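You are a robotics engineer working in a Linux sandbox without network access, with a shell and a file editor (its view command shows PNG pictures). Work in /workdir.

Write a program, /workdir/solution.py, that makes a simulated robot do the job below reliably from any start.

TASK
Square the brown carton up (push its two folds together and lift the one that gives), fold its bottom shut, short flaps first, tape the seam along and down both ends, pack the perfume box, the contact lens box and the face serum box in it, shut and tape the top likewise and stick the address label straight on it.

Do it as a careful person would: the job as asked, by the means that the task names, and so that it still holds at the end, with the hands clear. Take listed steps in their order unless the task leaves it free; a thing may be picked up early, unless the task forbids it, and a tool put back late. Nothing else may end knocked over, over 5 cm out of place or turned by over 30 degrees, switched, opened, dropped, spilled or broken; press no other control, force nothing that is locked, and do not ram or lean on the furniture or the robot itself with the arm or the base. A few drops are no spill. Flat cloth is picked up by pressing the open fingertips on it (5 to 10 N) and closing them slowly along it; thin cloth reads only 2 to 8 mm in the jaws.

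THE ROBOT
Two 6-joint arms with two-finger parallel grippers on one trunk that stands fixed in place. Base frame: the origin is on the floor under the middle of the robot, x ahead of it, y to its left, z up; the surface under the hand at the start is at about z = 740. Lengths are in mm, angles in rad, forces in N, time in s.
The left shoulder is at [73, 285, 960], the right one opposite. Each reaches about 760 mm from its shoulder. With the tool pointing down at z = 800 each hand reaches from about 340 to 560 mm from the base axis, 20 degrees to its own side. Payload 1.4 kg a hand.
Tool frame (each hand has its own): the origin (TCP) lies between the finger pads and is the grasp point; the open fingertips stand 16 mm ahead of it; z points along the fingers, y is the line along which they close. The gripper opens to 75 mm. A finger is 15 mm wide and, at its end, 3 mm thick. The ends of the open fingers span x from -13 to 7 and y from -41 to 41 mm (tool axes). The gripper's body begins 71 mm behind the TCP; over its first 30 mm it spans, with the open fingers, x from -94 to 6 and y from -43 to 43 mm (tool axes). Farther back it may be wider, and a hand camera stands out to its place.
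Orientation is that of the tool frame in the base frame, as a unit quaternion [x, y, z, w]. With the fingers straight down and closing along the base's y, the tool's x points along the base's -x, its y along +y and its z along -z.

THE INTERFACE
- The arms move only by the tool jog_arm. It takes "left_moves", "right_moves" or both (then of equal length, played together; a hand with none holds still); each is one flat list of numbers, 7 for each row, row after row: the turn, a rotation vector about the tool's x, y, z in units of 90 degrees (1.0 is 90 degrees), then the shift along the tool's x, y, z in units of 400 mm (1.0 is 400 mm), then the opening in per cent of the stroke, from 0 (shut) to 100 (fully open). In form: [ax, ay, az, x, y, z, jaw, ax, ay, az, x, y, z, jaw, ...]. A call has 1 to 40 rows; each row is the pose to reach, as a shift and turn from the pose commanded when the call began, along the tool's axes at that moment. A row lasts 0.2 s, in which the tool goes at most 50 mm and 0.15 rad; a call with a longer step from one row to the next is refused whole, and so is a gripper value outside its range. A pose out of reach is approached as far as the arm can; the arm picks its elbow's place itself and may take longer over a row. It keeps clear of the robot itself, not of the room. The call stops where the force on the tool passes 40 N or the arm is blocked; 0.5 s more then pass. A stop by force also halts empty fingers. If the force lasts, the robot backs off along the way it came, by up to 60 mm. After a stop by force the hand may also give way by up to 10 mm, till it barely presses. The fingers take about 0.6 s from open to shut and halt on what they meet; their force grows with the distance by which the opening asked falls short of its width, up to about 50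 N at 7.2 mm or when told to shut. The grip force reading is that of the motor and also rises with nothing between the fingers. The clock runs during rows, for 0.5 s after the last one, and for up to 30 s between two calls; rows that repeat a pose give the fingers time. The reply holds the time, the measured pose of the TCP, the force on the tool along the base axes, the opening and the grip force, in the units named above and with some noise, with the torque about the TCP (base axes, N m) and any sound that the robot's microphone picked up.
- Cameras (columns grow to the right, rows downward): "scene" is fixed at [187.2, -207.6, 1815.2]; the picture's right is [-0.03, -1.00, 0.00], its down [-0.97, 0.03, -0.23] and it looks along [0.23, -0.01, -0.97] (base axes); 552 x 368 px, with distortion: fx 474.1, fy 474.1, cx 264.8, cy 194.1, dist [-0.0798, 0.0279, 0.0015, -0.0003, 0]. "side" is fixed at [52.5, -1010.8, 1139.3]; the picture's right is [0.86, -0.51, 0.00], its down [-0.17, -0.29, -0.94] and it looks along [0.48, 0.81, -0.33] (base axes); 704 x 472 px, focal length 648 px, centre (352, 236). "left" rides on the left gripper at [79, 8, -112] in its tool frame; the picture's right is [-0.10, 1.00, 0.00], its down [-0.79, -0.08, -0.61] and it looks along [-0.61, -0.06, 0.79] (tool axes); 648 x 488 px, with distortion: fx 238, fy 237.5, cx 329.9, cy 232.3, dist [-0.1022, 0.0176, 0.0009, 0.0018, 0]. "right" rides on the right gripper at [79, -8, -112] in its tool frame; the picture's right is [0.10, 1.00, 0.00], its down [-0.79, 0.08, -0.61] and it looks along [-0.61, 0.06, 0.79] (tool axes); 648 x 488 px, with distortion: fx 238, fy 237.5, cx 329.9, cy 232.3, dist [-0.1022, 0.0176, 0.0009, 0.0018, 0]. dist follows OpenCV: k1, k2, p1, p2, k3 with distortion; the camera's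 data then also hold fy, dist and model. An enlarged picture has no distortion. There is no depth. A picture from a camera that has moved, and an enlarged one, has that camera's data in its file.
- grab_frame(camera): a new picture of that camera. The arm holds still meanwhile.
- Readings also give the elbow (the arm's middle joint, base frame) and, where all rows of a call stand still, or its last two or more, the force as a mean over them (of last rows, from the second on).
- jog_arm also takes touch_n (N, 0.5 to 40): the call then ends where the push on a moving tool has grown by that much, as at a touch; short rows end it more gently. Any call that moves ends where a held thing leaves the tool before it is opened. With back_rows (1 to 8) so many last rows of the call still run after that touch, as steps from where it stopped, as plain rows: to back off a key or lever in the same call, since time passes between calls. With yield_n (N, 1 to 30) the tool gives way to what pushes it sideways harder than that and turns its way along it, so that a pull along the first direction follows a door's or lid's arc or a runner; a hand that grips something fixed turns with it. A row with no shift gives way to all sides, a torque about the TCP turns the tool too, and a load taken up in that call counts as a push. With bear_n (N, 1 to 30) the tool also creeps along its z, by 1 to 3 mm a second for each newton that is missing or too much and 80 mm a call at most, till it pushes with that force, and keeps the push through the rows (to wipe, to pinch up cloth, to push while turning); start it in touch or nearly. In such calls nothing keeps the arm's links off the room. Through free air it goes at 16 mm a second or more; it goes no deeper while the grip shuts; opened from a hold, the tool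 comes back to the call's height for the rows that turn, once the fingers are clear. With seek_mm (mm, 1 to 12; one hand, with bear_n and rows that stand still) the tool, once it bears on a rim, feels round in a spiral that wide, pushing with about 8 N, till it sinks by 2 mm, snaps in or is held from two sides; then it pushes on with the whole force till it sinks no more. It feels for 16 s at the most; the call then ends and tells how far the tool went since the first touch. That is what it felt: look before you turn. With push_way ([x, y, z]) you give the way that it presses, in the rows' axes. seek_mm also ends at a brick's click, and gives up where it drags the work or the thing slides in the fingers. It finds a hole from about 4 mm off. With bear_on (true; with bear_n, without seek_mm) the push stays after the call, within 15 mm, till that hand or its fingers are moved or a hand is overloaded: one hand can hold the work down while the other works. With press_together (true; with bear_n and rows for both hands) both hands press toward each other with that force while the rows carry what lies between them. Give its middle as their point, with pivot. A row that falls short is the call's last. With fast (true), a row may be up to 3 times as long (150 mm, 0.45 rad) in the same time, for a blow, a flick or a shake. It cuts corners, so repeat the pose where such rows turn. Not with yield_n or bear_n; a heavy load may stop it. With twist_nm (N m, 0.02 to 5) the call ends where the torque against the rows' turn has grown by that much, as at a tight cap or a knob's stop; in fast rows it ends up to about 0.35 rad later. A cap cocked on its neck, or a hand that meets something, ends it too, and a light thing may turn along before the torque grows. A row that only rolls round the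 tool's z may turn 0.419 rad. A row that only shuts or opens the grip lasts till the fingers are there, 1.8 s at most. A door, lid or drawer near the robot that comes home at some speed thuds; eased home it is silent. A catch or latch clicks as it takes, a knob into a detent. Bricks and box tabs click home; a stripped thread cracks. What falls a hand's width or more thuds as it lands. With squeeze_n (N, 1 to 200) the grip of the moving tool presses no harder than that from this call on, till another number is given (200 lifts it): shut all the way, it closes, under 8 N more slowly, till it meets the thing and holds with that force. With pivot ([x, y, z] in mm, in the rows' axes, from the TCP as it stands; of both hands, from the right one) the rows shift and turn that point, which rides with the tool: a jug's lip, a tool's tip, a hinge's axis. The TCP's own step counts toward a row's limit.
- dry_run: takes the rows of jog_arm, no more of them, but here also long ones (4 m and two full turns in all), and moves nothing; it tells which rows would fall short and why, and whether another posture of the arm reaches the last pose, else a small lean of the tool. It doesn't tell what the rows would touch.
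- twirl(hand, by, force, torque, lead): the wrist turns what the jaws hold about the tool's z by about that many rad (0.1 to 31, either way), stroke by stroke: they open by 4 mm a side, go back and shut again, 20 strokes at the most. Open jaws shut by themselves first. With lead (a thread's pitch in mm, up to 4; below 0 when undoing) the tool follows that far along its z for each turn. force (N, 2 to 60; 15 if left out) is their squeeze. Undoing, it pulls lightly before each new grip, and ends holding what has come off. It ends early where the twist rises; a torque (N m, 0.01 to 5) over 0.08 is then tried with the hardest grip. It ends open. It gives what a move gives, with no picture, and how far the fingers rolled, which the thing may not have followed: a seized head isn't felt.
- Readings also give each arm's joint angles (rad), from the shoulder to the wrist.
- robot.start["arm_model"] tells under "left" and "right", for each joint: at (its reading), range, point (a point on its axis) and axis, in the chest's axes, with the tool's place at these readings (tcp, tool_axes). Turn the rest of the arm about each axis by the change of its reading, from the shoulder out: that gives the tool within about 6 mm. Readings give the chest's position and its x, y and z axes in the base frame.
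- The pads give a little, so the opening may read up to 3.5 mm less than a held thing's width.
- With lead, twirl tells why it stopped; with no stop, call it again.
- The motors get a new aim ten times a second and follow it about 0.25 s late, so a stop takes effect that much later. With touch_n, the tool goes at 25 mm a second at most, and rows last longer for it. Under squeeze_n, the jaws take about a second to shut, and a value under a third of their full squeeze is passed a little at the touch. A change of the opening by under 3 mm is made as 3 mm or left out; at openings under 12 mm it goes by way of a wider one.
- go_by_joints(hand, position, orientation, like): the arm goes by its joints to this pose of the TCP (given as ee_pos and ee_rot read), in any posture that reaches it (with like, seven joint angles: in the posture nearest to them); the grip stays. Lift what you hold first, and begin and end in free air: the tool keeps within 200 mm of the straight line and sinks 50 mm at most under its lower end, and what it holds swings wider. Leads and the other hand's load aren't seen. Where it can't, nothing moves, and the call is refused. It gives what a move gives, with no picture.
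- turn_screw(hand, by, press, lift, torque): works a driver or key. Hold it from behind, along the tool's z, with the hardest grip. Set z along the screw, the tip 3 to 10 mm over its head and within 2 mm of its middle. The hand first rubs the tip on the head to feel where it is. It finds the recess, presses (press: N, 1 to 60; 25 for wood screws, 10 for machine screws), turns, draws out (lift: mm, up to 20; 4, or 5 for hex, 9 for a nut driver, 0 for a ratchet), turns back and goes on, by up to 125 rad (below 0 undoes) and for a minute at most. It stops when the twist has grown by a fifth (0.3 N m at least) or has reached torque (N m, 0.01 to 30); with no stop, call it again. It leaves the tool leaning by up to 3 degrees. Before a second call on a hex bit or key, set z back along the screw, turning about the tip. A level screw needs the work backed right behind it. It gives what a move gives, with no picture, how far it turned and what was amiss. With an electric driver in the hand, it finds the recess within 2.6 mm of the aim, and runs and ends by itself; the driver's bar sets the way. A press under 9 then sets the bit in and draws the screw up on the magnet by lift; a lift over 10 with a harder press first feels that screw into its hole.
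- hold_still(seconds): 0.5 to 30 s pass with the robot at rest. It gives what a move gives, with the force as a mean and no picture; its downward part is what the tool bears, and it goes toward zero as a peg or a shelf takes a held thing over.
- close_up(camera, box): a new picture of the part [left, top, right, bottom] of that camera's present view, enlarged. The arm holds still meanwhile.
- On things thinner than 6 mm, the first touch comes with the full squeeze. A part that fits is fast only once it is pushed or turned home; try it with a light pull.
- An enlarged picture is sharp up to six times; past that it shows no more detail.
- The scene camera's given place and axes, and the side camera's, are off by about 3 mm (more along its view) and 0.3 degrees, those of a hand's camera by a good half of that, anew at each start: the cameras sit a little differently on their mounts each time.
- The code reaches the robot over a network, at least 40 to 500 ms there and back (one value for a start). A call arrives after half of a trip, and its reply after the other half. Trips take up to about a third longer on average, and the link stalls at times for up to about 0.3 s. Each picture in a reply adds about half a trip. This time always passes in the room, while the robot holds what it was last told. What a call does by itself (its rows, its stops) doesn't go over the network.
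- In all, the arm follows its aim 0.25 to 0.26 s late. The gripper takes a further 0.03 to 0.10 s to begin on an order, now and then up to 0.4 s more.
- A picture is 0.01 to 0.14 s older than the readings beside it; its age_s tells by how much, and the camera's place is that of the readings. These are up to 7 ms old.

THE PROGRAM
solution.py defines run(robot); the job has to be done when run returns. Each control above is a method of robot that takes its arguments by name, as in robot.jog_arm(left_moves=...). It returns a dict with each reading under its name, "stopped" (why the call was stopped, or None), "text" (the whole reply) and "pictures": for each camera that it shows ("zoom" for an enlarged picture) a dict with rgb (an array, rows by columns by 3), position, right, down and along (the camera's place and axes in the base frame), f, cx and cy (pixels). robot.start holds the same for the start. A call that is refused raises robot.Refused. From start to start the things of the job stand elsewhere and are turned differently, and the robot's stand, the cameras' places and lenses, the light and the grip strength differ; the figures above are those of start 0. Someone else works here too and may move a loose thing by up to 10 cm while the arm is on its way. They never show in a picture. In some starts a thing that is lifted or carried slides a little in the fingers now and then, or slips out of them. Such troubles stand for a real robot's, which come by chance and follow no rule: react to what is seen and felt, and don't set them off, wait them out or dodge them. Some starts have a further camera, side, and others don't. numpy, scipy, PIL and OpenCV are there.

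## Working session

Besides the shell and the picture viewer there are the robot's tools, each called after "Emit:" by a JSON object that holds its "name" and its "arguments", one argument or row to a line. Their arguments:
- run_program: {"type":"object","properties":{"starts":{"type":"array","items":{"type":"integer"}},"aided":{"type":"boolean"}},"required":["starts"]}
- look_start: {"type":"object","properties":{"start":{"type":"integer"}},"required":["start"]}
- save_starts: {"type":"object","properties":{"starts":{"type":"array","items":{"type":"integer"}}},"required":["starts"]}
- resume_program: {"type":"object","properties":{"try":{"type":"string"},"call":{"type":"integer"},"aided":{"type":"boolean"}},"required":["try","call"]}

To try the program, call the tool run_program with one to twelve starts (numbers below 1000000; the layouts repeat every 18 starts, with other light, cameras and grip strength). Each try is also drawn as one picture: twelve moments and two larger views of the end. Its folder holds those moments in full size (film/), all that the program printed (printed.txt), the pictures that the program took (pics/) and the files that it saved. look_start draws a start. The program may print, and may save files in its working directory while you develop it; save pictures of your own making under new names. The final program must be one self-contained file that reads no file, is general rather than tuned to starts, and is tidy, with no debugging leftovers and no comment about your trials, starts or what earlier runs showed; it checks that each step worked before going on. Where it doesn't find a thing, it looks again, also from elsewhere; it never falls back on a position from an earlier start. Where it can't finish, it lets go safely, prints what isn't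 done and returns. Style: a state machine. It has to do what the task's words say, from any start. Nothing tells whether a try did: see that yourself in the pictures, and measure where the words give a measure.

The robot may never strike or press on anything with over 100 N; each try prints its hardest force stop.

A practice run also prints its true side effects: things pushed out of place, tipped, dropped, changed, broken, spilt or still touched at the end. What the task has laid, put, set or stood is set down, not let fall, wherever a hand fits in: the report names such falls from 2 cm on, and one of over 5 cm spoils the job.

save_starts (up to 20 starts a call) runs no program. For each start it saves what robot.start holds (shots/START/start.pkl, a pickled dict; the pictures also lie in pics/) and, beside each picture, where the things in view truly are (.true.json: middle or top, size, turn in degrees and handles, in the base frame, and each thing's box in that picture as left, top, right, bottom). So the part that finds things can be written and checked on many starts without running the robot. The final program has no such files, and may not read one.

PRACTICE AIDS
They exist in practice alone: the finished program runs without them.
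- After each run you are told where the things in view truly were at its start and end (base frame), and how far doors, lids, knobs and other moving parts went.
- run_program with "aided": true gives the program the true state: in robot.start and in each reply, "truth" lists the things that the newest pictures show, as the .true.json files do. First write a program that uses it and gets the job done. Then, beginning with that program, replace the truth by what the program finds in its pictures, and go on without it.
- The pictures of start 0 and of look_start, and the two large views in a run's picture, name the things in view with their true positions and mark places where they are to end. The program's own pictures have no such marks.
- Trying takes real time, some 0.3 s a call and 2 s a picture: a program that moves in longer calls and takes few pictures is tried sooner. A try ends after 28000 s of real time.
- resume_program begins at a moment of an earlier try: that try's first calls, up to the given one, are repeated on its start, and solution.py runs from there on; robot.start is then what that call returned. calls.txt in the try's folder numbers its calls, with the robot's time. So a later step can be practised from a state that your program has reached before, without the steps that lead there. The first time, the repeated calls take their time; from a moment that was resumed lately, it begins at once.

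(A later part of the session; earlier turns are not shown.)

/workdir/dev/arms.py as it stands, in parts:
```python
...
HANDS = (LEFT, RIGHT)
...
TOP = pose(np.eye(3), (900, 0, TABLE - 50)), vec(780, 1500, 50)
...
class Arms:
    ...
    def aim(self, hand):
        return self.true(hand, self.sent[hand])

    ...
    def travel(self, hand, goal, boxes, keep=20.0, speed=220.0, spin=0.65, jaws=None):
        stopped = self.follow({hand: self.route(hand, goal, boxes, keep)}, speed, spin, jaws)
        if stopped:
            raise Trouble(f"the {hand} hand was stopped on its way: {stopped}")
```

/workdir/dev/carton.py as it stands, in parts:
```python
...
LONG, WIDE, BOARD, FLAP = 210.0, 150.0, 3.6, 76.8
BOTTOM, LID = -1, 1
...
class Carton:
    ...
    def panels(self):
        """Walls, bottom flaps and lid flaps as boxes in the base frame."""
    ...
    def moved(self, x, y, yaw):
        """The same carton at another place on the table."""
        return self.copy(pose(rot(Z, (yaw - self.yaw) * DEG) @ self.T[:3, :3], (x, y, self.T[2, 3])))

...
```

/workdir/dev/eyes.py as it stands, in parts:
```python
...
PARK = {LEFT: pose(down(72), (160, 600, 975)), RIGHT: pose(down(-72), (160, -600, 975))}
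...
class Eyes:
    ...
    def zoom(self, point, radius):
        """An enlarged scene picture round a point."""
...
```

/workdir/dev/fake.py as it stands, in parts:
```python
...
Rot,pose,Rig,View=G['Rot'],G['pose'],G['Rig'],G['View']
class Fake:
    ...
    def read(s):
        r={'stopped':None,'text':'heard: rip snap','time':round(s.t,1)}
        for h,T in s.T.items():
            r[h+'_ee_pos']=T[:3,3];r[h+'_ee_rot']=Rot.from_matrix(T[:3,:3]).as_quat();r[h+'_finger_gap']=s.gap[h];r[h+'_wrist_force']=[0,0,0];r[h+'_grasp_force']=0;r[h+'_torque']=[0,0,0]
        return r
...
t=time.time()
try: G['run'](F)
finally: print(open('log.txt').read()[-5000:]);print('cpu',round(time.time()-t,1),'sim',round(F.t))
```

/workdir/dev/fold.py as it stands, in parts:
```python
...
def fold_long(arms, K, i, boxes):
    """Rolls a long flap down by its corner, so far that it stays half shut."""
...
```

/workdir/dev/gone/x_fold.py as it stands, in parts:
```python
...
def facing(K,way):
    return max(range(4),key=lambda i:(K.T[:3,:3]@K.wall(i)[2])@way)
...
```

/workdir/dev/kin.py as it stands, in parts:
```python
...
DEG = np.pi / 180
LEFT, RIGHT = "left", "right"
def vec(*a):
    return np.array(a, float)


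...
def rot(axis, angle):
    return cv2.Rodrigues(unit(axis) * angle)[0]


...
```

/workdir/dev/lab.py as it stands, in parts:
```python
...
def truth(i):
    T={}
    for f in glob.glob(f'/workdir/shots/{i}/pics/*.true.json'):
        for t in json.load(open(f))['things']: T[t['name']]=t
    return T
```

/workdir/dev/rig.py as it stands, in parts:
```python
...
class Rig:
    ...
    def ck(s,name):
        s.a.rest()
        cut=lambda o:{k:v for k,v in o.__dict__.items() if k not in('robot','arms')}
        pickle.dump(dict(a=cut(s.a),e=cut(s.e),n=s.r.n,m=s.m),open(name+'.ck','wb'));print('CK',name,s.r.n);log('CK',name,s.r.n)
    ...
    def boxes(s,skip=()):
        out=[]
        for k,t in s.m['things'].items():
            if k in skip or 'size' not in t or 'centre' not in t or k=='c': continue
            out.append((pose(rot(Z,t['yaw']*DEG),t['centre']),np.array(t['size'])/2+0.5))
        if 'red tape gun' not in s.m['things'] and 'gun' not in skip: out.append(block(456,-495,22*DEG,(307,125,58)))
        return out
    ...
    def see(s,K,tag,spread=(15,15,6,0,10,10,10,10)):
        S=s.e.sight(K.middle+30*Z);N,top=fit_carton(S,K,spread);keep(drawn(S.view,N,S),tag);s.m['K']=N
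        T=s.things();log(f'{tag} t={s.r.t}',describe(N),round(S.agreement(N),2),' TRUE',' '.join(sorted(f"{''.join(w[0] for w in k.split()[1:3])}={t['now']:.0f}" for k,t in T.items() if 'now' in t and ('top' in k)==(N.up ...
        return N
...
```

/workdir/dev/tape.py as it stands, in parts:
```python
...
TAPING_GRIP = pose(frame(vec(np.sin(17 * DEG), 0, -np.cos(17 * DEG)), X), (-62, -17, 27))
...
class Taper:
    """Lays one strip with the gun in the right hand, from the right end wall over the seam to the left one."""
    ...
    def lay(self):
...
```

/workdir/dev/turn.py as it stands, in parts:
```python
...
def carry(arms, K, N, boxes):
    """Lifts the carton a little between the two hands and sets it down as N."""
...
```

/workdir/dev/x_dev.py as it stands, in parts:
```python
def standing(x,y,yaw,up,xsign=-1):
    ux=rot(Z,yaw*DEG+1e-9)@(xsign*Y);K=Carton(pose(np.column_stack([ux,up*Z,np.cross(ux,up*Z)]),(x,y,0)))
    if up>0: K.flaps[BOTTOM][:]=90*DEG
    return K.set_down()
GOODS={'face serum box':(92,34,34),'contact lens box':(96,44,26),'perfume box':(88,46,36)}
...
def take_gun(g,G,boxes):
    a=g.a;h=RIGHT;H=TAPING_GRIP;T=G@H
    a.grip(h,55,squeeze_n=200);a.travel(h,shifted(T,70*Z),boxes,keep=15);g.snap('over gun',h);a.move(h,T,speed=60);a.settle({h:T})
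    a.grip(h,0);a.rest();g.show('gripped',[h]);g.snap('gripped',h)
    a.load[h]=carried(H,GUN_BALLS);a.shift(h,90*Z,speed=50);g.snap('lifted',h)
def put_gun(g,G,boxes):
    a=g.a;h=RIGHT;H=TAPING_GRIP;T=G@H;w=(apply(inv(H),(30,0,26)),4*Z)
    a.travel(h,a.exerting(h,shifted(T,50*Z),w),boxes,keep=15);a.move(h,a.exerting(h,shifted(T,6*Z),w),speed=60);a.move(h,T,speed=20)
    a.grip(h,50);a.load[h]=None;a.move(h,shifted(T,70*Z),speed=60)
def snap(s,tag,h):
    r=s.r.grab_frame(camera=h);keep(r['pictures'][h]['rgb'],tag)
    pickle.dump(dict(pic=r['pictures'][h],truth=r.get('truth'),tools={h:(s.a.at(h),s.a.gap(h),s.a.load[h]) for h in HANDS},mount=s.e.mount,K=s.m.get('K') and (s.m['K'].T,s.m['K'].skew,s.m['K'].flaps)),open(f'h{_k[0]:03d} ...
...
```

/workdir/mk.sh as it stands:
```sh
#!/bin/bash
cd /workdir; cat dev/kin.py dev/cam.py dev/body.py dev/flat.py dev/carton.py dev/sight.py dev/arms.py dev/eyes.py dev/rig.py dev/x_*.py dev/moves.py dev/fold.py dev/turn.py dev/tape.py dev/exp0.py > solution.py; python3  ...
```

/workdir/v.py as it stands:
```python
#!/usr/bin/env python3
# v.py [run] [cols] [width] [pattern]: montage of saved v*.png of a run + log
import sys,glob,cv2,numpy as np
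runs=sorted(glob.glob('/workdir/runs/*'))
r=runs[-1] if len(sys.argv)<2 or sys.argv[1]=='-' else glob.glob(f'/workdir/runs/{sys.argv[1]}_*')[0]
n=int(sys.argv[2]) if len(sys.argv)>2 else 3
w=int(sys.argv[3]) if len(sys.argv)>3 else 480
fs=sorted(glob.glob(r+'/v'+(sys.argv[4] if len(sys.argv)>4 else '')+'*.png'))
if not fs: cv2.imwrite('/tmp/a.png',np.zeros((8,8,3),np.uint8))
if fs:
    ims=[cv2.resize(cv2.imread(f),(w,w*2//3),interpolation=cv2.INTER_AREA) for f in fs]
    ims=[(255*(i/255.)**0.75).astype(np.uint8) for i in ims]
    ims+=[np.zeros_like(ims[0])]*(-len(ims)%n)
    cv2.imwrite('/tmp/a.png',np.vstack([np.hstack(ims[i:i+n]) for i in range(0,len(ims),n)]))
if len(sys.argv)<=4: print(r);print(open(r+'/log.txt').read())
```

```bash
cd /workdir && cat dev/cam.py dev/eyes.py dev/flat.py dev/sight.py
```

```text
# ---------------------------------------------------------------- pictures

# Colours as (log red/green, log green/blue) against the table's white, and how far they may stray.
BROWN, PINK, BLUE, GREEN = (0.21, 0.31, 0.15), (0.31, -0.12, 0.17), (-0.55, -0.37, 0.3), (-0.26, 0.15, 0.15)
BROWN_BOARD = (0.26, 0.38)
RED, AMBER = (0.95, 0.05, 0.4), (0.45, 0.9, 0.35)


class View:
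    """A picture with its camera."""

    def __init__(self, data, T=None, white=None):
        self.rgb = np.ascontiguousarray(data["rgb"])
        self.f = vec(data["f"], data.get("fy", data["f"]))
        self.c = vec(data["cx"], data["cy"]) - 0.5
        self.dist = np.zeros(5) if data.get("dist") is None else np.array(data["dist"], float)
        self.T = pose(frame(data["along"], np.array(data["right"])), data["position"]) if T is None else T
        self.size = self.rgb.shape[1::-1]
        self.white = self.table_white() if white is None else white
        self.level = cv2.GaussianBlur(self.rgb.astype(np.float32), (0, 0), 0.8) / self.white.astype(np.float32)
        logs = np.log(self.level + 0.02)
        self.chroma = logs[..., :2] - logs[..., 1:]
        self.grey = self.level.mean(2)
        self.hidden = self.mount = None

    def table_white(self):
        """The colour of the table top: the commonest bright, nearly grey one."""
        px = self.project(grid(vec(200, -750, TABLE), 8 * X, 8 * Y, 70, 150).reshape(-1, 3))
        px = px[self.inside(px)].round().astype(int)
        rgb = cv2.blur(self.rgb, (3, 3)).astype(float) + 1
        c = rgb[px[:, 1], px[:, 0]] if len(px) > 500 else rgb[::4, ::4].reshape(-1, 3)
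        c = c[c[:, 1] > 0.7 * np.percentile(c[:, 1], 90)]
        chroma = np.log(c[:, :2] / c[:, 1:])
        grey = (np.abs(chroma - (0.02, 0.1)) < (0.13, 0.19)).all(1)
        return np.median(c[grey] if grey.sum() > 30 else c, 0)

    def mask(self, colour):
        return (np.linalg.norm(self.chroma - np.float32(colour[:2]), axis=2) < colour[2]) & (self.grey > 0.12)

    def project(self, points, T=None):
        T = self.T if T is None else T
        p = (np.asarray(points, float) - T[:3, 3]) @ T[:3, :3]
        depth = np.maximum(p[..., 2], 1.0)
        x, y = np.clip(p[..., 0] / depth, -4, 4), np.clip(p[..., 1] / depth, -4, 4)
        k1, k2, p1, p2, k3 = self.dist
        r2 = x * x + y * y
        k = 1 + r2 * (k1 + r2 * (k2 + r2 * k3))
        u = x * k + 2 * p1 * x * y + p2 * (r2 + 2 * x * x)
        v = y * k + p1 * (r2 + 2 * y * y) + 2 * p2 * x * y
        return np.stack([u, v], -1) * self.f + self.c

    def rays(self, pixels):
        K = np.array([[self.f[0], 0, self.c[0]], [0, self.f[1], self.c[1]], [0, 0, 1]])
        px = np.asarray(pixels, float).reshape(-1, 1, 2)
        xy = cv2.undistortPointsIter(px, K, self.dist, None, None, (cv2.TERM_CRITERIA_COUNT, 30, 0))[:, 0]
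        return np.column_stack([xy, np.ones(len(xy))]) @ self.T[:3, :3].T

    def on_level(self, pixels, z):
        d = self.rays(pixels)
        return self.T[:3, 3] + d * ((z - self.T[2, 3]) / d[:, 2])[:, None]

    def inside(self, px, margin=0):
        return np.all((px >= margin) & (px <= np.array(self.size) - 1 - margin), -1)

    def at(self, image, px):
        px = px.astype(np.float32)
        return cv2.remap(image, px[..., 0], px[..., 1], cv2.INTER_LINEAR)

    def sample(self, image, points):
        return self.at(image, self.project(points))

    def tint(self, colour):
        """How much of a colour each pixel has; grey and black give none."""
        way = vec(colour[0], colour[1]) / (colour[0] ** 2 + colour[1] ** 2)
        return ((self.chroma @ way) * self.grey).astype(np.float32)


def grid(origin, du, dv, nu, nv):
    """Points of a plane as rows and columns."""
    return origin + np.arange(nu)[None, :, None] * du + np.arange(nv)[:, None, None] * dv


class Plan:
    """The table seen from above at some height, made from one picture."""

    def __init__(self, view, z, step=2.0, low=(120, -850), high=(800, 520)):
        self.view, self.step, self.origin = view, step, vec(low[0], low[1], z)
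        points = grid(self.origin, step * X, step * Y, int((high[0] - low[0]) / step), int((high[1] - low[1]) / step))
        self.px = view.project(points)
        self.seen = view.inside(self.px, 1)

    def of(self, image):
        return self.view.at(image.astype(np.float32), self.px)

    def patches(self, mask, least, close=5):
        """The points of each patch of at least so many square mm, the largest first."""
        m = (self.of(mask) > 0.5).astype(np.uint8)
        m = cv2.morphologyEx(m, cv2.MORPH_OPEN, np.ones((2, 2), np.uint8), anchor=(0, 0))
        m = cv2.morphologyEx(m, cv2.MORPH_CLOSE, np.ones((close, close), np.uint8))
        _, labels, stats, _ = cv2.connectedComponentsWithStats(m)
        order = [i for i in np.argsort(-stats[:, 4]) if i and stats[i, 4] * self.step ** 2 >= least]
        return [np.argwhere(labels == i)[:, ::-1] * self.step + self.origin[:2] for i in order]

    def match(self, parts, yaws):
        """The best place for a pattern of parts: (mask, corners in the pattern's frame, weight).

        Returns the pattern's pose on the table and the weighted shares of the parts that their masks cover.
        """
        images = [self.of(mask) for mask, _, _ in parts]
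        reach = int(max(np.abs(corners).max() for _, corners, _ in parts) * 1.42 / self.step) + 1
        top, found = -np.inf, None
        for yaw in yaws:
            R, total = rot(Z, yaw + 1e-9), 0
            for image, (_, corners, weight) in zip(images, parts):
                kernel = np.zeros((2 * reach + 1,) * 2, np.float32)
                cv2.fillPoly(kernel, [((corners @ R[:2, :2].T / self.step + reach) * 16).astype(np.int32)], 1, shift=4)
                total = total + cv2.filter2D(image, -1, kernel * (weight / kernel.sum()), borderType=cv2.BORDER_CONSTANT)
            row, column = np.unravel_index(total.argmax(), total.shape)
            if total[row, column] > top:
                top, found = total[row, column], pose(R, (*self.origin[:2] + self.step * vec(column, row), TABLE))
        return found, top


def oblong(x0, x1, y0, y1):
    return np.array([(x0, y0), (x1, y0), (x1, y1), (x0, y1)], float)


def disc(x, y, radius):
    turn = np.linspace(0, 2 * np.pi, 32, endpoint=False)
    return np.column_stack([x + radius * np.cos(turn), y + radius * np.sin(turn)])


def rectangle(points):
    """Middle, direction of the long side, length and width of the least rectangle round some points."""
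    middle, (a, b), angle = cv2.minAreaRect(points.astype(np.float32))
    return vec(*middle), angle * DEG + (np.pi / 2 if b > a else 0), max(a, b), min(a, b)


def edge_points(corners, step=5.0):
    """Points along a line of corners, with the line's direction at each."""
    points, along = [], []
    for a, b in zip(corners[:-1], corners[1:]):
        a, b = np.array(a, float), np.array(b, float)
        n = max(1, int(np.linalg.norm(b - a) / step))
        points.append(a + ((np.arange(n) + 0.5) / n)[:, None] * (b - a))
        along.append(np.tile(unit(b - a), (n, 1)))
    return np.vstack(points), np.vstack(along)


def find_edges(view, T, image, points, along, outward, reach, least):
    """Where the image falls off most, across each edge point and within reach (pixels) of it."""
    px = view.project(points, T)
    tangent = view.project(points + along, T) - px
    tangent /= np.linalg.norm(tangent, axis=1)[:, None] + 1e-9
    normal = tangent[:, ::-1] * (1, -1)
    normal *= np.sign(((view.project(points + outward, T) - px) * normal).sum(1))[:, None]
    steps = np.arange(-reach - 1.5, reach + 1.51, 0.25)
    across = px[:, None] + steps[None, :, None] * normal[:, None]
    line = view.at(image, across)
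    fall = line[:, :-12] - line[:, 12:]
    fall[~(view.inside(across[:, :-12], 1) & view.inside(across[:, 12:], 1))] = 0
    best = (fall * (1 - 0.3 * np.abs(steps[6:-6]) / reach)).argmax(1)
    found = px + normal * steps[best + 6][:, None]
    return found, normal, fall[np.arange(len(best)), best] > least


def own_hand(view, gap):
    """The pixels of a hand's picture that its own fingers and body cover."""
    mask = np.zeros(view.size[::-1], np.uint8)
    for sign in (1, -1):
        finger = np.array([(7, -1, 18), (7, 5, 18), (-11, -1, 18), (-11, 5, 18), (7, -1, -62), (7, 30, -62),
                           (-60, -1, -40), (-60, 20, -62)], float)
        finger[:, 1] = sign * (finger[:, 1] + gap / 2)
        cv2.fillConvexPoly(mask, cv2.convexHull(view.project(finger, view.mount).astype(np.int32)), 1)
    palm = np.array([(x, y, z) for x in (8, -95) for y in (-66, 66) for z in (-56, -86)] + [(-15, 30, -200), (-15, -30, -200)])
    cv2.fillConvexPoly(mask, cv2.convexHull(view.project(palm, view.mount).astype(np.int32)), 1)
    return cv2.dilate(mask, np.ones((7, 7), np.uint8)) > 0


def nudged(T, x):
    return T @ pose(cv2.Rodrigues(np.asarray(x[:3], float))[0], x[3:6])

# ---------------------------------------------------------------- cameras and calibration

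PARK = {LEFT: pose(down(72), (160, 600, 975)), RIGHT: pose(down(-72), (160, -600, 975))}
FIX_SPREAD = np.r_[np.full(6, 2.5 * DEG), 10, 10, 6]
MODEL_SPREAD = np.r_[np.full(3, 0.25 * DEG), np.full(3, 1.2)]


class Eyes:
    """Takes pictures and gives each its camera's true pose."""

    def __init__(self, robot, arms):
        self.robot, self.arms = robot, arms
        pictures = robot.start["pictures"]
        self.mount = {h: inv(arms.raw(h)) @ View(pictures[h]).T for h in HANDS}
        self.lens = {name: View(pictures[name]) for name in (*HANDS, "scene")}
        self.white = {}

    def look(self, camera):
        reply = self.robot.grab_frame(camera=camera)
        data = reply["pictures"][camera]
        if camera not in HANDS:
            view = View(data)
            self.white[camera] = view.white
            return view
        raw = View(data, white=np.ones(3)).T @ inv(self.mount[camera])
        view = View(data, self.arms.true(camera, raw) @ self.mount[camera])
        view.raw, view.mount = raw, self.mount[camera]
        view.hidden = own_hand(view, self.arms.gap(camera))
        return view

    def zoom(self, point, radius):
        """An enlarged scene picture round a point."""
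        lens = self.lens["scene"]
        middle = lens.project(point)
        half = radius * lens.f[0] / np.linalg.norm(lens.T[:3, 3] - point) * vec(1.3, 1)
        box = np.r_[np.maximum(middle - half, 0), np.minimum(middle + half, lens.size)]
        reply = self.robot.close_up(camera="scene", box=[int(v) for v in box])
        return View(reply["pictures"]["zoom"], white=self.white["scene"])

    def sight(self, point):
        """An enlarged picture for finding the carton in, but for what the arms hide."""
        view = self.zoom(point, 200)
        balls = []
        for hand in HANDS:
            _, joints, _ = chain(hand, self.arms.solve(hand, self.arms.at(hand))[0])
            balls += [self.arms.balls(hand), [np.r_[joints[1] + s * (joints[2] - joints[1]), 45] for s in np.linspace(0, 1, 6)]]
        return Sight(view, covered(view, np.vstack(balls)))

    def viewpoints(self, hand, middle, boxes, count=7):
        """Poses from which the hand's camera sees a point, unlike enough to tell all joint offsets apart."""
        arms, others = self.arms, self.arms.balls(OTHER[hand])
        choices = []
        for _ in range(4000):
            R = down(*arms.random.uniform((-100, -40, -55), (100, 40, 55)))
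            sight = R @ unit(vec(-0.33, 0, 1.0))
            T = placed(R, middle - sight * arms.random.uniform(250, 360), self.mount[hand][:3, 3])
            if sight[2] < -0.6 and 200 < T[0, 3] < 540 and arms.solve(hand, T)[1] > 0.15:
                if arms.room(hand, T, boxes, others) > 60:
                    choices.append((T, self.sensitivity(hand, T)))
            if len(choices) == 60:
                break
        known, chosen = np.eye(9), []
        for _ in range(min(count, len(choices))):
            T, J = choices.pop(int(np.argmax([np.linalg.slogdet(known + J.T @ J)[1] for _, J in choices])))
            known += J.T @ J
            chosen.append(T)
        return sorted(chosen, key=lambda T: arms.solve(hand, T)[0][5])

    def sensitivity(self, hand, T):
        base = self.arms.true(hand, T, np.zeros(9)) @ self.mount[hand]
        moved = [self.arms.true(hand, T, step) @ self.mount[hand] for step in np.diag(FIX_SPREAD) / 10]
        return np.array([difference(base, M) / MODEL_SPREAD for M in moved]).T * 10

    def calibrate(self, hand, sights):
        """Fits the arm's offsets to sights: (tool pose read, camera pose seen, that fit's normal matrix).

        Returns each sight's misfit.
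        """
        spreads = [np.linalg.inv(normal / 9 + 1e-6 * np.eye(6)) + np.diag(MODEL_SPREAD ** 2) for _, _, normal in sights]
        weights = [np.linalg.inv(np.linalg.cholesky(spread)) for spread in spreads]

        def misses(x):
            rows = [weight @ difference(seen, self.arms.true(hand, raw, x * FIX_SPREAD) @ self.mount[hand])
                    for (raw, seen, _), weight in zip(sights, weights)]
            return np.concatenate(rows + [x])

        fit = least_squares(misses, self.arms.fix[hand] / FIX_SPREAD, loss="soft_l1", f_scale=2.0)
        self.arms.fix[hand] = fit.x * FIX_SPREAD
        return np.linalg.norm(fit.fun[:-9].reshape(-1, 6), axis=1)


def difference(A, B):
    """The turn and shift that lead from A to B, in A's axes."""
    D = inv(A) @ B
    return np.r_[rotvec(D[:3, :3]), D[:3, 3]]

# ---------------------------------------------------------------- the flat carton

# The carton's frame: origin on the table under the middle of the wall that lies undermost, x along
# that wall to the right, y toward the top flaps, z up.
FLAT_OUTLINE = [
    [(-102, -52), (-102, -123.5), (42, -123.5)], [(48, -127.3), (253.5, -127.3), (253.5, -53)],
    [(256.5, -50), (256.5, 50)], [(253.5, 53), (253.5, 127.3), (48, 127.3)],
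    [(42, 123.5), (-102, 123.5), (-102, 52)], [(-106, 45), (-106, -45)]]


def flat_edges():
    lines = [[(u, v, min(12.5, 10.8 + 0.035 * u) if u < 45 else 12.5) for u, v in line] for line in FLAT_OUTLINE]
    points, along = (np.vstack(a) for a in zip(*map(edge_points, lines)))
    return points, along, np.cross(along, Z)


def fit_edges(view, edges, C, image, place, size, reaches, least=0.2):
    """Fits a thing's edges to a picture. place(x) gives the camera's pose in the thing's frame.

    Returns x, the share of the edge points that were found where they belong, and the fit's normal matrix.
    """
    points, along, outward = edges
    x = np.zeros(len(size))
    for reach in reaches:
        found, normal, ok = find_edges(view, place(x), image, points, along, outward, reach, least)
        if view.hidden is not None:
            ok &= view.at(view.hidden.astype(np.uint8), found[None])[0] == 0
        if ok.sum() < 12:
            return x, 0.0, None

        def misses(y):
            return ((view.project(points[ok], place(y)) - found[ok]) * normal[ok]).sum(1)

        fit = least_squares(misses, x, loss="cauchy", f_scale=max(0.5, reach / 6), x_scale=size, max_nfev=15)
        x = fit.x
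    return x, (np.abs(fit.fun) < 1.2).sum() / len(points), fit.jac.T @ fit.jac


def slid(C, x):
    """C moved over the table by x, y and turned about its own origin."""
    return pose(rot(Z, x[2]) @ C[:3, :3], C[:3, 3] + vec(x[0], x[1], 0))


def guess_flat(view):
    brown = view.mask(BROWN)
    parts = [(brown, oblong(-106, 256, -126, 126), 2.0), (brown, oblong(-126, 276, -146, 146), -1.29)]
    C, value = Plan(view, TABLE + 10, 4.0).match(parts, np.arange(-180, 0, 3) * DEG)
    return C if value > 0.75 else None


def fit_flat(view, C):
    """The flat carton's pose from a picture whose camera is known."""
    x, share, _ = fit_edges(view, flat_edges(), C, view.tint(BROWN), lambda x: inv(slid(C, x)) @ view.T,
                            (1, 1, 0.005), (14, 7, 4))
    return slid(C, x), share


def fit_camera(view, C, reaches=(32, 20, 10, 5, 3)):
    """A camera's pose from its picture of the flat carton."""
    start = inv(C) @ view.T
    x, share, normal = fit_edges(view, flat_edges(), C, view.tint(BROWN), lambda x: nudged(start, x),
                                 (0.005,) * 3 + (1,) * 3, reaches)
    return nudged(view.T, x), share, normal

# ---------------------------------------------------------------- finding the opened carton's shape in a picture

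CORNERS = np.array(list(product((-1, 1), repeat=3)), float)
RIM, RIM_WAY = edge_points([(-1, -1, 0), (1, -1, 0), (1, 1, 0), (-1, 1, 0), (-1, -1, 0)], 2 / 14.5)


def covered(view, balls):
    """The pixels that balls cover."""
    mask = np.zeros(view.size[::-1], np.uint8)
    depths = (balls[:, :3] - view.T[:3, 3]) @ view.T[:3, 2]
    for px, radius, depth in zip(view.project(balls[:, :3]), balls[:, 3], depths):
        cv2.circle(mask, tuple(int(v) for v in px), int((radius + 8) * view.f[0] / max(depth, 50)), 1, -1)
    return mask > 0


class Sight:
    """Tells how well a carton's shape explains an enlarged picture."""

    def __init__(self, view, hidden):
        self.view = view
        self.px_mm = view.f[0] / (view.T[2, 3] - TABLE - 100)
        off = np.linalg.norm(view.chroma - np.float32(BROWN_BOARD), axis=2) / np.linalg.norm(BROWN_BOARD)
        self.brown = np.where(hidden | (view.grey < 0.1), 0, np.clip((0.62 - off) * 6, -1, 1)).astype(np.float32)
        for colour in (PINK, BLUE, GREEN):
            self.brown[cv2.dilate(view.mask(colour).astype(np.uint8), np.ones((5, 5))) > 0] = 0
        logs = np.log(view.level + 0.08)
        dx, dy = (cv2.Sobel(logs, -1, *order) / 8 for order in ((1, 0), (0, 1)))
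        self.slopes = cv2.GaussianBlur(np.dstack([(a * b).mean(2) for a, b in ((dx, dx), (dx, dy), (dy, dy))]), (0, 0), self.px_mm)
        self.open = (~hidden).astype(np.float32)

    def outline(self, T, half):
        """The pixels that the panels cover."""
        mask = np.zeros(self.brown.shape, np.uint8)
        corners = np.einsum("pij,pcj->pci", T[:, :3, :3], CORNERS * half[:, None]) + T[:, None, :3, 3]
        for px in self.view.project(corners):
            cv2.fillConvexPoly(mask, cv2.convexHull((px * 16).astype(np.int32)), 1, shift=4)
        return mask

    def rims(self, T, half):
        """For points round each panel: how clear an edge the picture has there, and whether they are in view."""
        points = np.einsum("pij,pcj->pci", T[:, :3, :3], RIM * half[:, None]) + T[:, None, :3, 3]
        px = self.view.project(points)
        tangent = self.view.project(points + np.einsum("pij,cj->pci", T[:, :3, :3], RIM_WAY)) - px
        length = np.linalg.norm(tangent, axis=2) + 1e-6
        u, v = tangent[..., 1] / length, -tangent[..., 0] / length
        xx, xy, yy = np.moveaxis(self.view.at(self.slopes, px), 2, 0)
        across = np.sqrt(np.maximum(xx * u * u + 2 * xy * u * v + yy * v * v, 0)) * self.px_mm
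        eye = np.einsum("pji,pj->pi", T[:, :3, :3], self.view.T[:3, 3] - T[:, :3, 3])
        local = np.einsum("qji,pcqj->pcqi", T[:, :3, :3], points[:, :, None] - T[:, :3, 3])
        share = local[..., 2] / (local[..., 2] - eye[:, 2] + 1e-9)
        hit = local[..., :2] + share[..., None] * (eye[:, :2] - local[..., :2])
        behind = (share > 1e-3) & (share < 1) & (np.abs(hit) < half[:, :2] + 1).all(3)
        weight = ~behind.any(2) * self.view.at(self.open, px) * length / self.px_mm * (np.abs(RIM_WAY) @ half.T).T / 7
        return across / (across + 0.05), weight

    def score(self, K):
        T, half = (np.array(a) for a in zip(*K.panels()))
        area = float(cv2.sumElems(self.brown * self.outline(T, half))[0]) / self.px_mm ** 2
        clear, weight = self.rims(T[4:], half[4:])
        return area + 8 * ((clear - 0.4) * weight).sum()

    def agreement(self, K):
        """The share of the brown near the carton that its outline covers, less the share of that outline that isn't brown."""
        mask = self.outline(*(np.array(a) for a in zip(*K.panels())))
        size = int(24 * self.px_mm) | 1
        ring = cv2.dilate(mask, np.ones((size, size), np.uint8)) > mask
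        rim = mask > cv2.erode(mask, np.ones((size, size), np.uint8))
        return (self.brown[rim].sum() - self.brown[ring].sum()) / (np.abs(self.brown[rim | ring]).sum() + 1)


def varied(K, x):
    """The carton shifted by x[0:2], turned by x[2], skewed by x[3], and with its upper flaps bent by x[4:8] (mm, degrees)."""
    N = K.copy(slid(K.T, vec(x[0], x[1], x[2] * DEG + 1e-9)))
    N.skew = K.skew + x[3] * DEG
    N.flaps[K.upper] += np.asarray(x[4:]) * DEG
    return N.set_down() if abs(K.T[2, 1]) < 0.5 else N


def fit_carton(sight, K, spread):
    """The shape that explains the picture best, within about spread (as in varied) of K."""
    spread = np.array(spread, float)
    free = np.flatnonzero(spread)

    def value(x):
        return sight.score(varied(K, x)) - 60 * ((x[free] / spread[free]) ** 2).sum()

    def climb(x, steps, sizes):
        top = value(x)
        for size, count in sizes:
            for _ in range(8):
                before = top
                for step in steps:
                    wide = 1 if step[:3].any() else count
                    for trial in [x + n * size * step for n in range(-wide, wide + 1) if n]:
                        trial_value = value(trial)
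                        if trial_value > top:
                            top, x = trial_value, trial
                if top - before < 5:
                    break
        return top, x

    single = list(np.eye(8)[free] * vec(1, 1, 0.6, 1, 1, 1, 1, 1))
    upright = (spread[4:] > 0) & (K.flaps[K.upper] < 60 * DEG)
    rims_kept = [np.r_[way[:2], 0, 0, upright * [K.T[:3, :3] @ K.wall(i)[2] @ way / (FLAP * DEG) for i in range(4)]]
                 for way in (X, Y)]
    _, rough = climb(np.zeros(8), single[:3], ((16, 1), (6, 1), (3, 1)))
    starts = [rough + np.r_[8 * way[:2], np.zeros(6)] for way in (0 * X, K.far, -K.far, K.left, -K.left)]
    _, x = max((climb(x, (single + rims_kept)[::-1], ((3, 8), (2, 1))) for x in starts), key=lambda found: found[0])
    top, x = climb(x, single + rims_kept, ((2, 4), (1, 1), (0.5, 1)))
    return varied(K, x), top
```

```bash
cd /workdir && sed -i "s/'text':'heard: rip snap'/'text':'heard: rip snap'/" dev/fake.py && sed -i "s/finally: print(open('log.txt').read()\[-5000:\])/finally: print(''.join(l for l in open('log.txt') if 'TEXT' not in l and not l.startswith('  .'))[-3000:])/" dev/fake.py && cat > dev/exp0.py <<'E'
def run(robot):
    g=Rig(robot,('056','s'));a=g.a;boxes=g.boxes(tuple(GOODS));K=standing(390,-145,-6,1);K.flaps[LID][:]=vec(-5,87,-5,87)*DEG
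    K=g.see(K,'start')
    def park(*hs):
        for h in hs: a.travel(h,PARK[h],boxes+K.panels())
    N=K.moved(390,-165,-13);carry(a,K,N,boxes);K=N;park(*HANDS);K=g.see(K,'carried')
    fold_long(a,K,K.facing(-X),boxes);park(LEFT);K=g.see(K,'long1')
    fold_long(a,K,K.facing(X),boxes);park(LEFT);K=g.see(K,'long2');g.ck('h')
    N=K.moved(380,-140,42);carry(a,K,N,boxes);K=N;park(*HANDS);K=g.see(K,'carried');g.ck('i')
    G=pose(rot(Z,22*DEG),(457,-492,740));boxes=g.boxes(tuple(GOODS)+('gun',))
    take_gun(g,G,boxes+K.panels());t=Taper(a,K,TAPING_GRIP,boxes)
    a.travel(RIGHT,t.aim(-160,-45,-30),boxes+K.panels(),keep=20);g.snap('hanging',RIGHT);g.ck('j')
    t.lay();g.snap('after',RIGHT);put_gun(g,G,boxes+K.panels());boxes=g.boxes(tuple(GOODS));park(*HANDS);K=g.see(K,'taped');g.zoom('side',K.middle,130,'side');g.ck('m')
E
./mk.sh && python3 dev/fake.py 2>&1 | tail -12
```

```text
cpu 1.2 sim 245
```

Emit:
{"name": "resume_program", "arguments": {
  "try": "056_start8",
  "call": 670,
  "aided": true
}}

```text
start 8: the program ran to its end; ended at 1203 s after 135 calls; force stops 0; side effects: none; picture: runs/057_start8/film.png
truly, at the start (base frame, mm): brown carton middle [340.0, -108.0, 742.0], turned -79.0 degrees; perfume box middle [357.0, 194.0, 758.0], turned 119.0 degrees; brown carton inside top [296.0, -117.0, 818.0], turned -79.0 degrees; contact lens box middle [272.0, 184.0, 753.0], turned 95.0 degrees; face serum box middle [526.0, 264.0, 757.0], turned -100.0 degrees; address label middle [535.0, 101.0, 815.0], turned -118.0 degrees; brown carton left wall middle [334.0, -79.0, 748.0], turned to 2.0 degrees (shut 90.0, open 0.0); brown carton left bottom flap middle [251.0, -96.0, 748.0], turned to 0.0 degrees (shut 90.0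, open 0.0); brown carton front bottom flap middle [253.0, -126.0, 742.0], turned to 0.0 degrees (shut 90.0, open 0.0); brown carton left top flap middle [417.0, -62.0, 748.0], turned to 0.0 degrees (shut 90.0, open 0.0); brown carton back wall middle [370.0, -255.0, 751.0], turned to 178.0 degrees (shut 90.0, open 0.0); brown carton front top flap middle [427.0, -91.0, 742.0], turned to 0.0 degrees (shut 90.0, open 0.0); brown carton back bottom flap middle [283.0, -273.0, 751.0], turned to 0.0 degrees (shut 90.0, open 0.0); brown carton right wall middle [376.0, -285.0, 744.0], turned to 2.0 degrees (shut 90.0, open 0.0); brown carton right bottom flap middle [293.0, -302.0, 744.0], turned to -0.0 degrees (shut 90.0, open 0.0); brown carton back top flap middle [457.0, -238.0, 751.0], turned to 0.0 degrees (shut 90.0, open 0.0)
truly, at the end (base frame, mm): brown carton middle [433.0, -88.0, 792.0], turned -45.0 degrees; face serum box middle [421.0, -105.0, 764.0], turned -46.0 degrees; address label middle [535.0, 101.0, 815.0], turned -118.0 degrees; red tape gun middle [467.0, -490.0, 769.0], turned 25.0 degrees
truly, parts that move: brown carton left wall turns from 90 (shut) to 0 (open) degrees: 2 at the start, 2 to 88.8 on the way, 88.8 at the end; brown carton left bottom flap turns from 90 (shut) to 0 (open) degrees: 0 at the start, 0 to 89.8 on the way, 89.7 at the end; brown carton front bottom flap turns from 90 (shut) to 0 (open) degrees: 0 at the start, 0 to 90.1 on the way, 90 at the end; brown carton left top flap turns from 90 (shut) to 0 (open) degrees: 0 at the start, -0.1 to 137 on the way, 90 at the end; brown carton back wall turns from 90 (shut) to 0 (open) degrees: 178 at the start, 91.2 to 178 on the way, 91.2 at the end; brown carton front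 top flap turns from 90 (shut) to 0 (open) degrees: 0 at the start, -24 to 90.4 on the way, 90.3 at the end; brown carton back bottom flap turns from 90 (shut) to 0 (open) degrees: 0 at the start, 0 to 90.2 on the way, 90 at the end; brown carton right wall turns from 90 (shut) to 0 (open) degrees: 2 at the start, 2 to 88.8 on the way, 88.8 at the end
CK h 728
CK i 743
CK j 758
CK m 805
```

```bash
cd /workdir && ./v.py - 3 520 | sed 's/np.float64//g; s/array//g' | cut -c1-170
```

```text
/workdir/runs/057_start8
start t=0 390.2 -146.0 792 yaw -5.1 skew 90 [-5 89 -8 81] 0.94  TRUE 
carried t=950.2 388.2 -166.2 792 yaw -11.2 skew 90 [-6 92 -8 79] 0.94  TRUE rt=88
  . pinch left 2.8 [ 0.8 -0.2  1.8]
  . long 12 [ 2.4 -1.5  3. ] [ 1.6 -1.2  1.2]
  . long 24 [ 5.6 -2.6  6.7] [ 3.3 -0.9  4.2]
  . long 36 [ 8.4 -3.2  7. ] [ 3.1 -0.5  1.3]
  . long 48 [ 9.3 -3.9  5.7] [ 1.5 -0.7 -0.4]
  . long 60 [ 8.5 -4.4  4.5] [ 0.2 -0.7 -0.6]
  . long 70 [ 7.7 -5.   3.3] [ 0.1 -0.4 -1.6]
  . long 78.0 [ 6.5 -4.1  2.9] [-0.9  1.  -1. ]
  . long 78.0 [ 5.9 -3.6  2.5] [-0.6  0.5 -0.6]
long1 t=995.5 386.9 -164.6 792 yaw -10.9 skew 90 [-7 89 44 82] 0.92  TRUE rt=88
  . pinch left 2.8 [ 0.8 -0.   4.8]
  . long 12 [ 2.2 -1.2 10.1] [ 1.7 -1.4  5.1]
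  . long 24 [ 1.8 -3.3 15. ] [-0.3 -1.9  4.9]
  . long 36 [ 1.  -5.4 18.7] [-0.4 -2.   3.3]
  . long 48 [-0.9 -6.2 21.4] [-1.4 -0.9  2.3]
  . long 60 [-1.5 -6.1 22.1] [ 0.1 -0.   0.6]
  . long 70 [-2.6 -5.5 22.4] [-0.4  0.3  0.2]
  . long 78.0 [-3.7 -4.5 21.4] [-0.5  0.6 -0.9]
  . long 78.0 [-3.5 -3.9 20.8] [ 0.2  0.5 -0.6]
long2 t=1040.4 389.4 -166.6 792 yaw -10.9 skew 90 [45 88 44 84] 0.92  TRUE rt=88
CK h 728
carried t=1075.3 380.9 -137.6 792 yaw 43.8 skew 90 [43 86 44 85] 0.94  TRUE 
CK i 743
gripped t=1090.8 r tip [ 411.3 -530.   751. ] dp [-0.5 -1.2 -0.3] dr [-0.3  0.2  0.1] F [-2.1  2.5 -0.1] gap 21.8
CK j 758
  . flat [ 3.4 -3.   2. ] [-5.4  5.7  1. ]
  . roller ((-138.6), -48.0, -30) [   1.6 -140.2  -38. ] [ 2.1  0.8 -1.8]
  . roller ((-132.6), -48.0, -30) [   1.  -132.3  -45.9] [ 1.2  0.7 -1.7]
   TEXT[770] heard: rip, snap, rip
  . roller ((-120.6), -48.0, -30, 5) [   4.1 -113.9  -52. ] [-4.1  4.   0.3]
   TEXT[771] heard: snap, rip, rip
  . roller ((-120.6), -8, -22, 4, 1.5) [   3.5 -113.7   -5.6] [-3.4  3.4  0.5]
  . roller ((-120.6), 20, -15, 0, 2) [  -0.6 -115.2   31. ] [ 1.7  0.4 -2.5]
  . roller (-98, 18, -12, 1.5, 1) [ -4.9 -78.1  17.1] [ 2.1  0.7 -2.5]
   TEXT[774] heard: rip
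  . roller (-98, 12, -10, 1.5, -7) [  0.5 -79.1  10.4] [-3.1 -0.6 -9.3]
   TEXT[775] heard: rip
  . roller (-65, 12, -6.5, 1.5, -8) [  8.6 -53.2  10.9] [-7.9 -1.7 -8.6]
   TEXT[776] heard: rip
  . roller (-30, 12, -3.0, 1.5, -8) [  9.1 -45.1  10.2] [-9.5 -0.9 -6.4]
   TEXT[777] heard: rip
  . roller (0, 12, 0.0, 1.5, -8) [  8.4 -26.3  10.9] [-10.7   0.8  -3. ]
  . pin [ 2.  -0.7  7.3] [-4.1  1.9 -9.6] [ 2.5  2.1 -7.6]
   TEXT[783] heard: rip, rip
  . roller (45, 12, 10, 1.5, -7) [ 3.9 49.5 11.4] [-10.2   1.8  -0.1]
   TEXT[784] heard: rip, rip
  . roller (95, 12, 30, 1.5, -7) [ -0.3 108.9  12.4] [-9.2  4.2 -3.9]
  . roller (100, 14, 36, 1.5, 0) [-10.7 125.    0.6] [ 4.4 -3.2 -3.5]
  . roller ((128.6), 13, 45, 2, 0) [ -4.7 128.8  -2. ] [ 2.3 -1.5 -1.6]
  . roller ((126.6), -10, 50, 0.5, -2) [ -3.3 126.5 -24.7] [ 1.5 -2.2 -0.9]
   TEXT[788] heard: rip
  . roller ((120.6), -10, 50, -4, -1.5) [ -5.7 111.  -17. ] [ 2.4 -6.6 -0.6]
   TEXT[789] heard: rip, snap, rip
  . roller ((120.6), -52.0, 50, -4, -1.5) [  0.1 112.3 -56.8] [ 2.  -6.6 -0.8]
   TEXT[790] heard: snap
  . roller ((120.6), -52.0, 42, -4, -1.5) [ -0.6 112.9 -51.2] [ 1.  -6.1 -0.8]
  . roller ((153.6), -52.0, 15) [ -1.  127.  -32.9] [ 4.6 -0.8 -5.8]
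  . roller ((153.6), 60, 15) [ -3.4 127.5  80.4] [ 4.3 -0.8 -5.1]
taped t=1199.0 383.7 -144.1 792 yaw 45.6 skew 90 [84 90 86 90] 0.86  TRUE 
CK m 805
```

View /tmp/a.png

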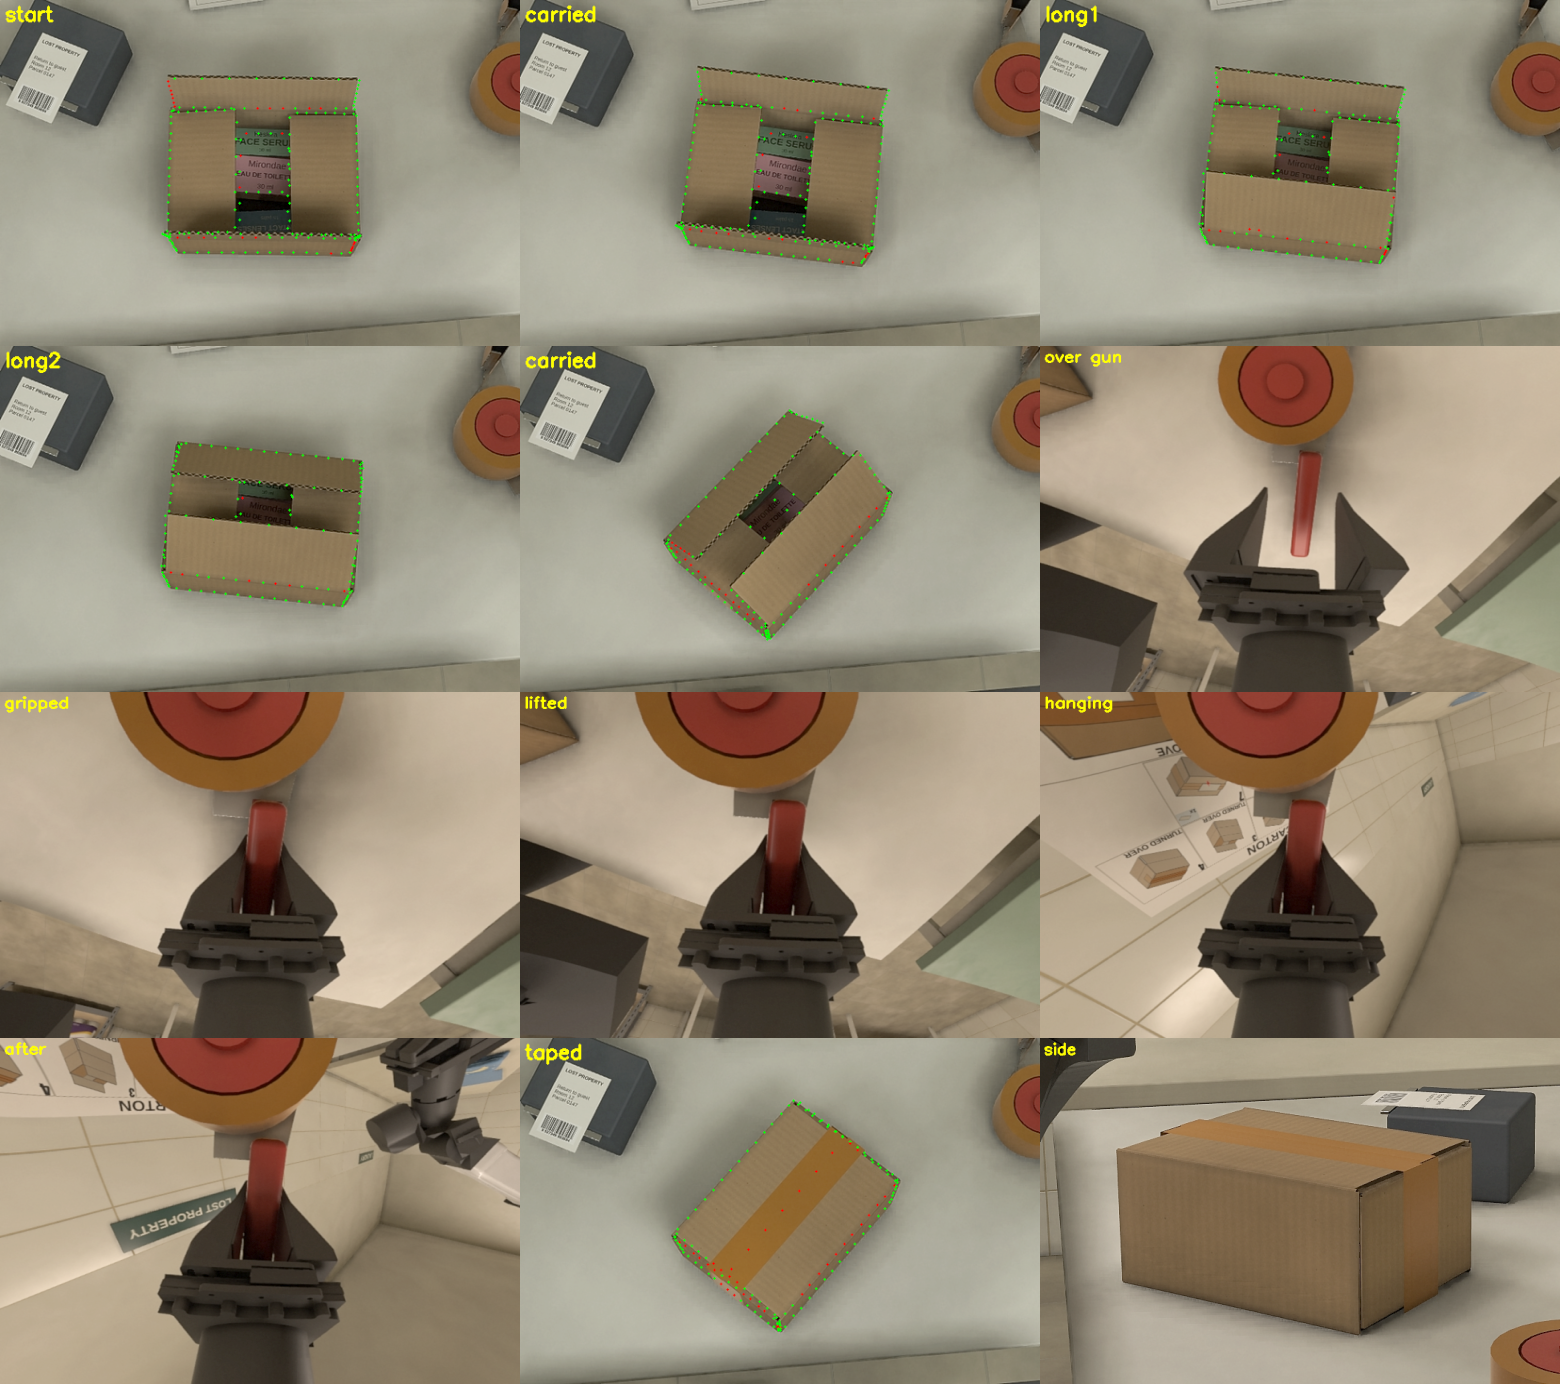

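```bash
cd /workdir
cat dev/lab.py; cat > /tmp/l.py <<'E'
exec(open('/workdir/dev/lab.py').read())
for i in range(18):
    T=truth(i)
    print(i,' | '.join(f"{k.split()[0][:4]} {t['centre'][0]:.0f},{t['centre'][1]:.0f},{t['yaw']:.0f}" for k,t in sorted(T.items()) if 'centre' in t and 'wall' not in k and 'flap' not in k and 'inside' not in k))
print(truth(8).keys()); print([t for k,t in truth(8).items() if 'label' in k])
E
python3 /tmp/l.py
```

```text
"""offline: all modules, ideal arms"""
import os,sys,types,numpy as np
os.makedirs('/tmp/fake',exist_ok=True);_d=os.getcwd();os.chdir('/tmp/fake')
_src=open('/workdir/solution.py').read()
exec(compile(_src,'solution.py','exec'),globals());os.chdir(_d)
import pickle,json,glob
class _R: start=pickle.load(open('/workdir/shots/8/start.pkl','rb'))
a=Arms(_R())
def truth(i):
    T={}
    for f in glob.glob(f'/workdir/shots/{i}/pics/*.true.json'):
        for t in json.load(open(f))['things']: T[t['name']]=t
    return T
0 addr 507,-85,-71 | brow 452,-280,-75 | cont 225,-164,95 | face 253,154,-68 | labe 539,-74,-71 | perf 316,31,-53
1 addr 618,68,-68 | brow 529,-151,-72 | cont 420,220,142 | face 490,38,33 | perf 381,36,-178
2 addr 548,67,-116 | brow 487,-170,-74 | cont 491,220,-151 | face 327,208,24 | perf 297,-29,-116
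3 addr 602,121,-67 | brow 489,-87,-63 | cont 400,319,-66 | face 590,282,6 | perf 467,170,47
4 addr 498,150,-90 | brow 400,-65,-90 | cont 376,371,158 | face 350,230,111 | labe 531,150,-90 | perf 291,92,-92
5 addr 508,10,-90 | cont 523,156,92 | face 328,189,-17 | perf 390,8,-28
6 addr 528,90,-81 | brow 343,-190,-95 | cont 422,24,85 | face 423,293,-72 | labe 560,95,-81 | perf 325,132,-164
7 addr 498,150,-90 | brow 400,-65,-90 | cont 488,273,177 | face 404,296,-89 | labe 531,150,-90 | perf 387,112,179
8 addr 535,101,-118 | brow 340,-108,-79 | cont 272,184,95 | face 526,264,-100 | perf 357,194,119
9 addr 508,-18,-83 | brow 379,-207,-80 | cont 308,148,18 | face 498,141,-77 | perf 392,32,-9
10 addr 482,176,-94 | brow 390,-74,-124 | cont 336,159,-84 | face 448,312,167 | perf 240,118,168
11 addr 498,100,-90 | brow 440,-175,-86 | cont 464,203,-175 | face 294,295,16 | perf 399,2,-91
12 addr 598,50,-90 | cont 351,127,-99 | face 523,157,-99 | perf 496,4,176
13 addr 500,161,-72 | brow 391,-84,-94 | cont 262,260,-52 | face 423,329,-43 | labe 532,171,-72 | perf 283,91,157
14 addr 506,112,-71 | brow 468,-109,-93 | cont 380,244,-25 | face 264,29,-47 | labe 537,123,-71 | perf 389,73,-172
15 addr 519,78,-68 | brow 387,-120,-83 | cont 436,280,-6 | face 272,127,-149 | perf 371,71,-76
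16 addr 542,134,-70 | brow 394,-113,-83 | cont 348,194,-10 | face 486,309,-114 | perf 370,84,8
17 addr 533,-17,-108 | brow 449,-274,-55 | cont 344,150,179 | face 427,-47,95 | labe 565,-28,-108 | perf 331,-109,164
dict_keys(['brown carton', 'perfume box', 'brown carton inside', 'contact lens box', 'face serum box', 'address label', 'brown carton left wall', 'brown carton left bottom flap', 'brown carton front bottom flap', 'brown carton left top flap', 'brown carton back wall', 'brown carton front top flap', 'brown carton back bottom flap', 'brown carton right wall', 'brown carton right bottom flap', 'brown carton back top flap'])
[{'name': 'address label', 'centre': [535.0, 101.0, 815.0], 'size': [60.0, 100.0, 0.0], 'yaw': -118.0, 'tilt': 0, 'foot_top_z': [814.0, 816.0], 'box': [244, 230, 288, 269]}]
```

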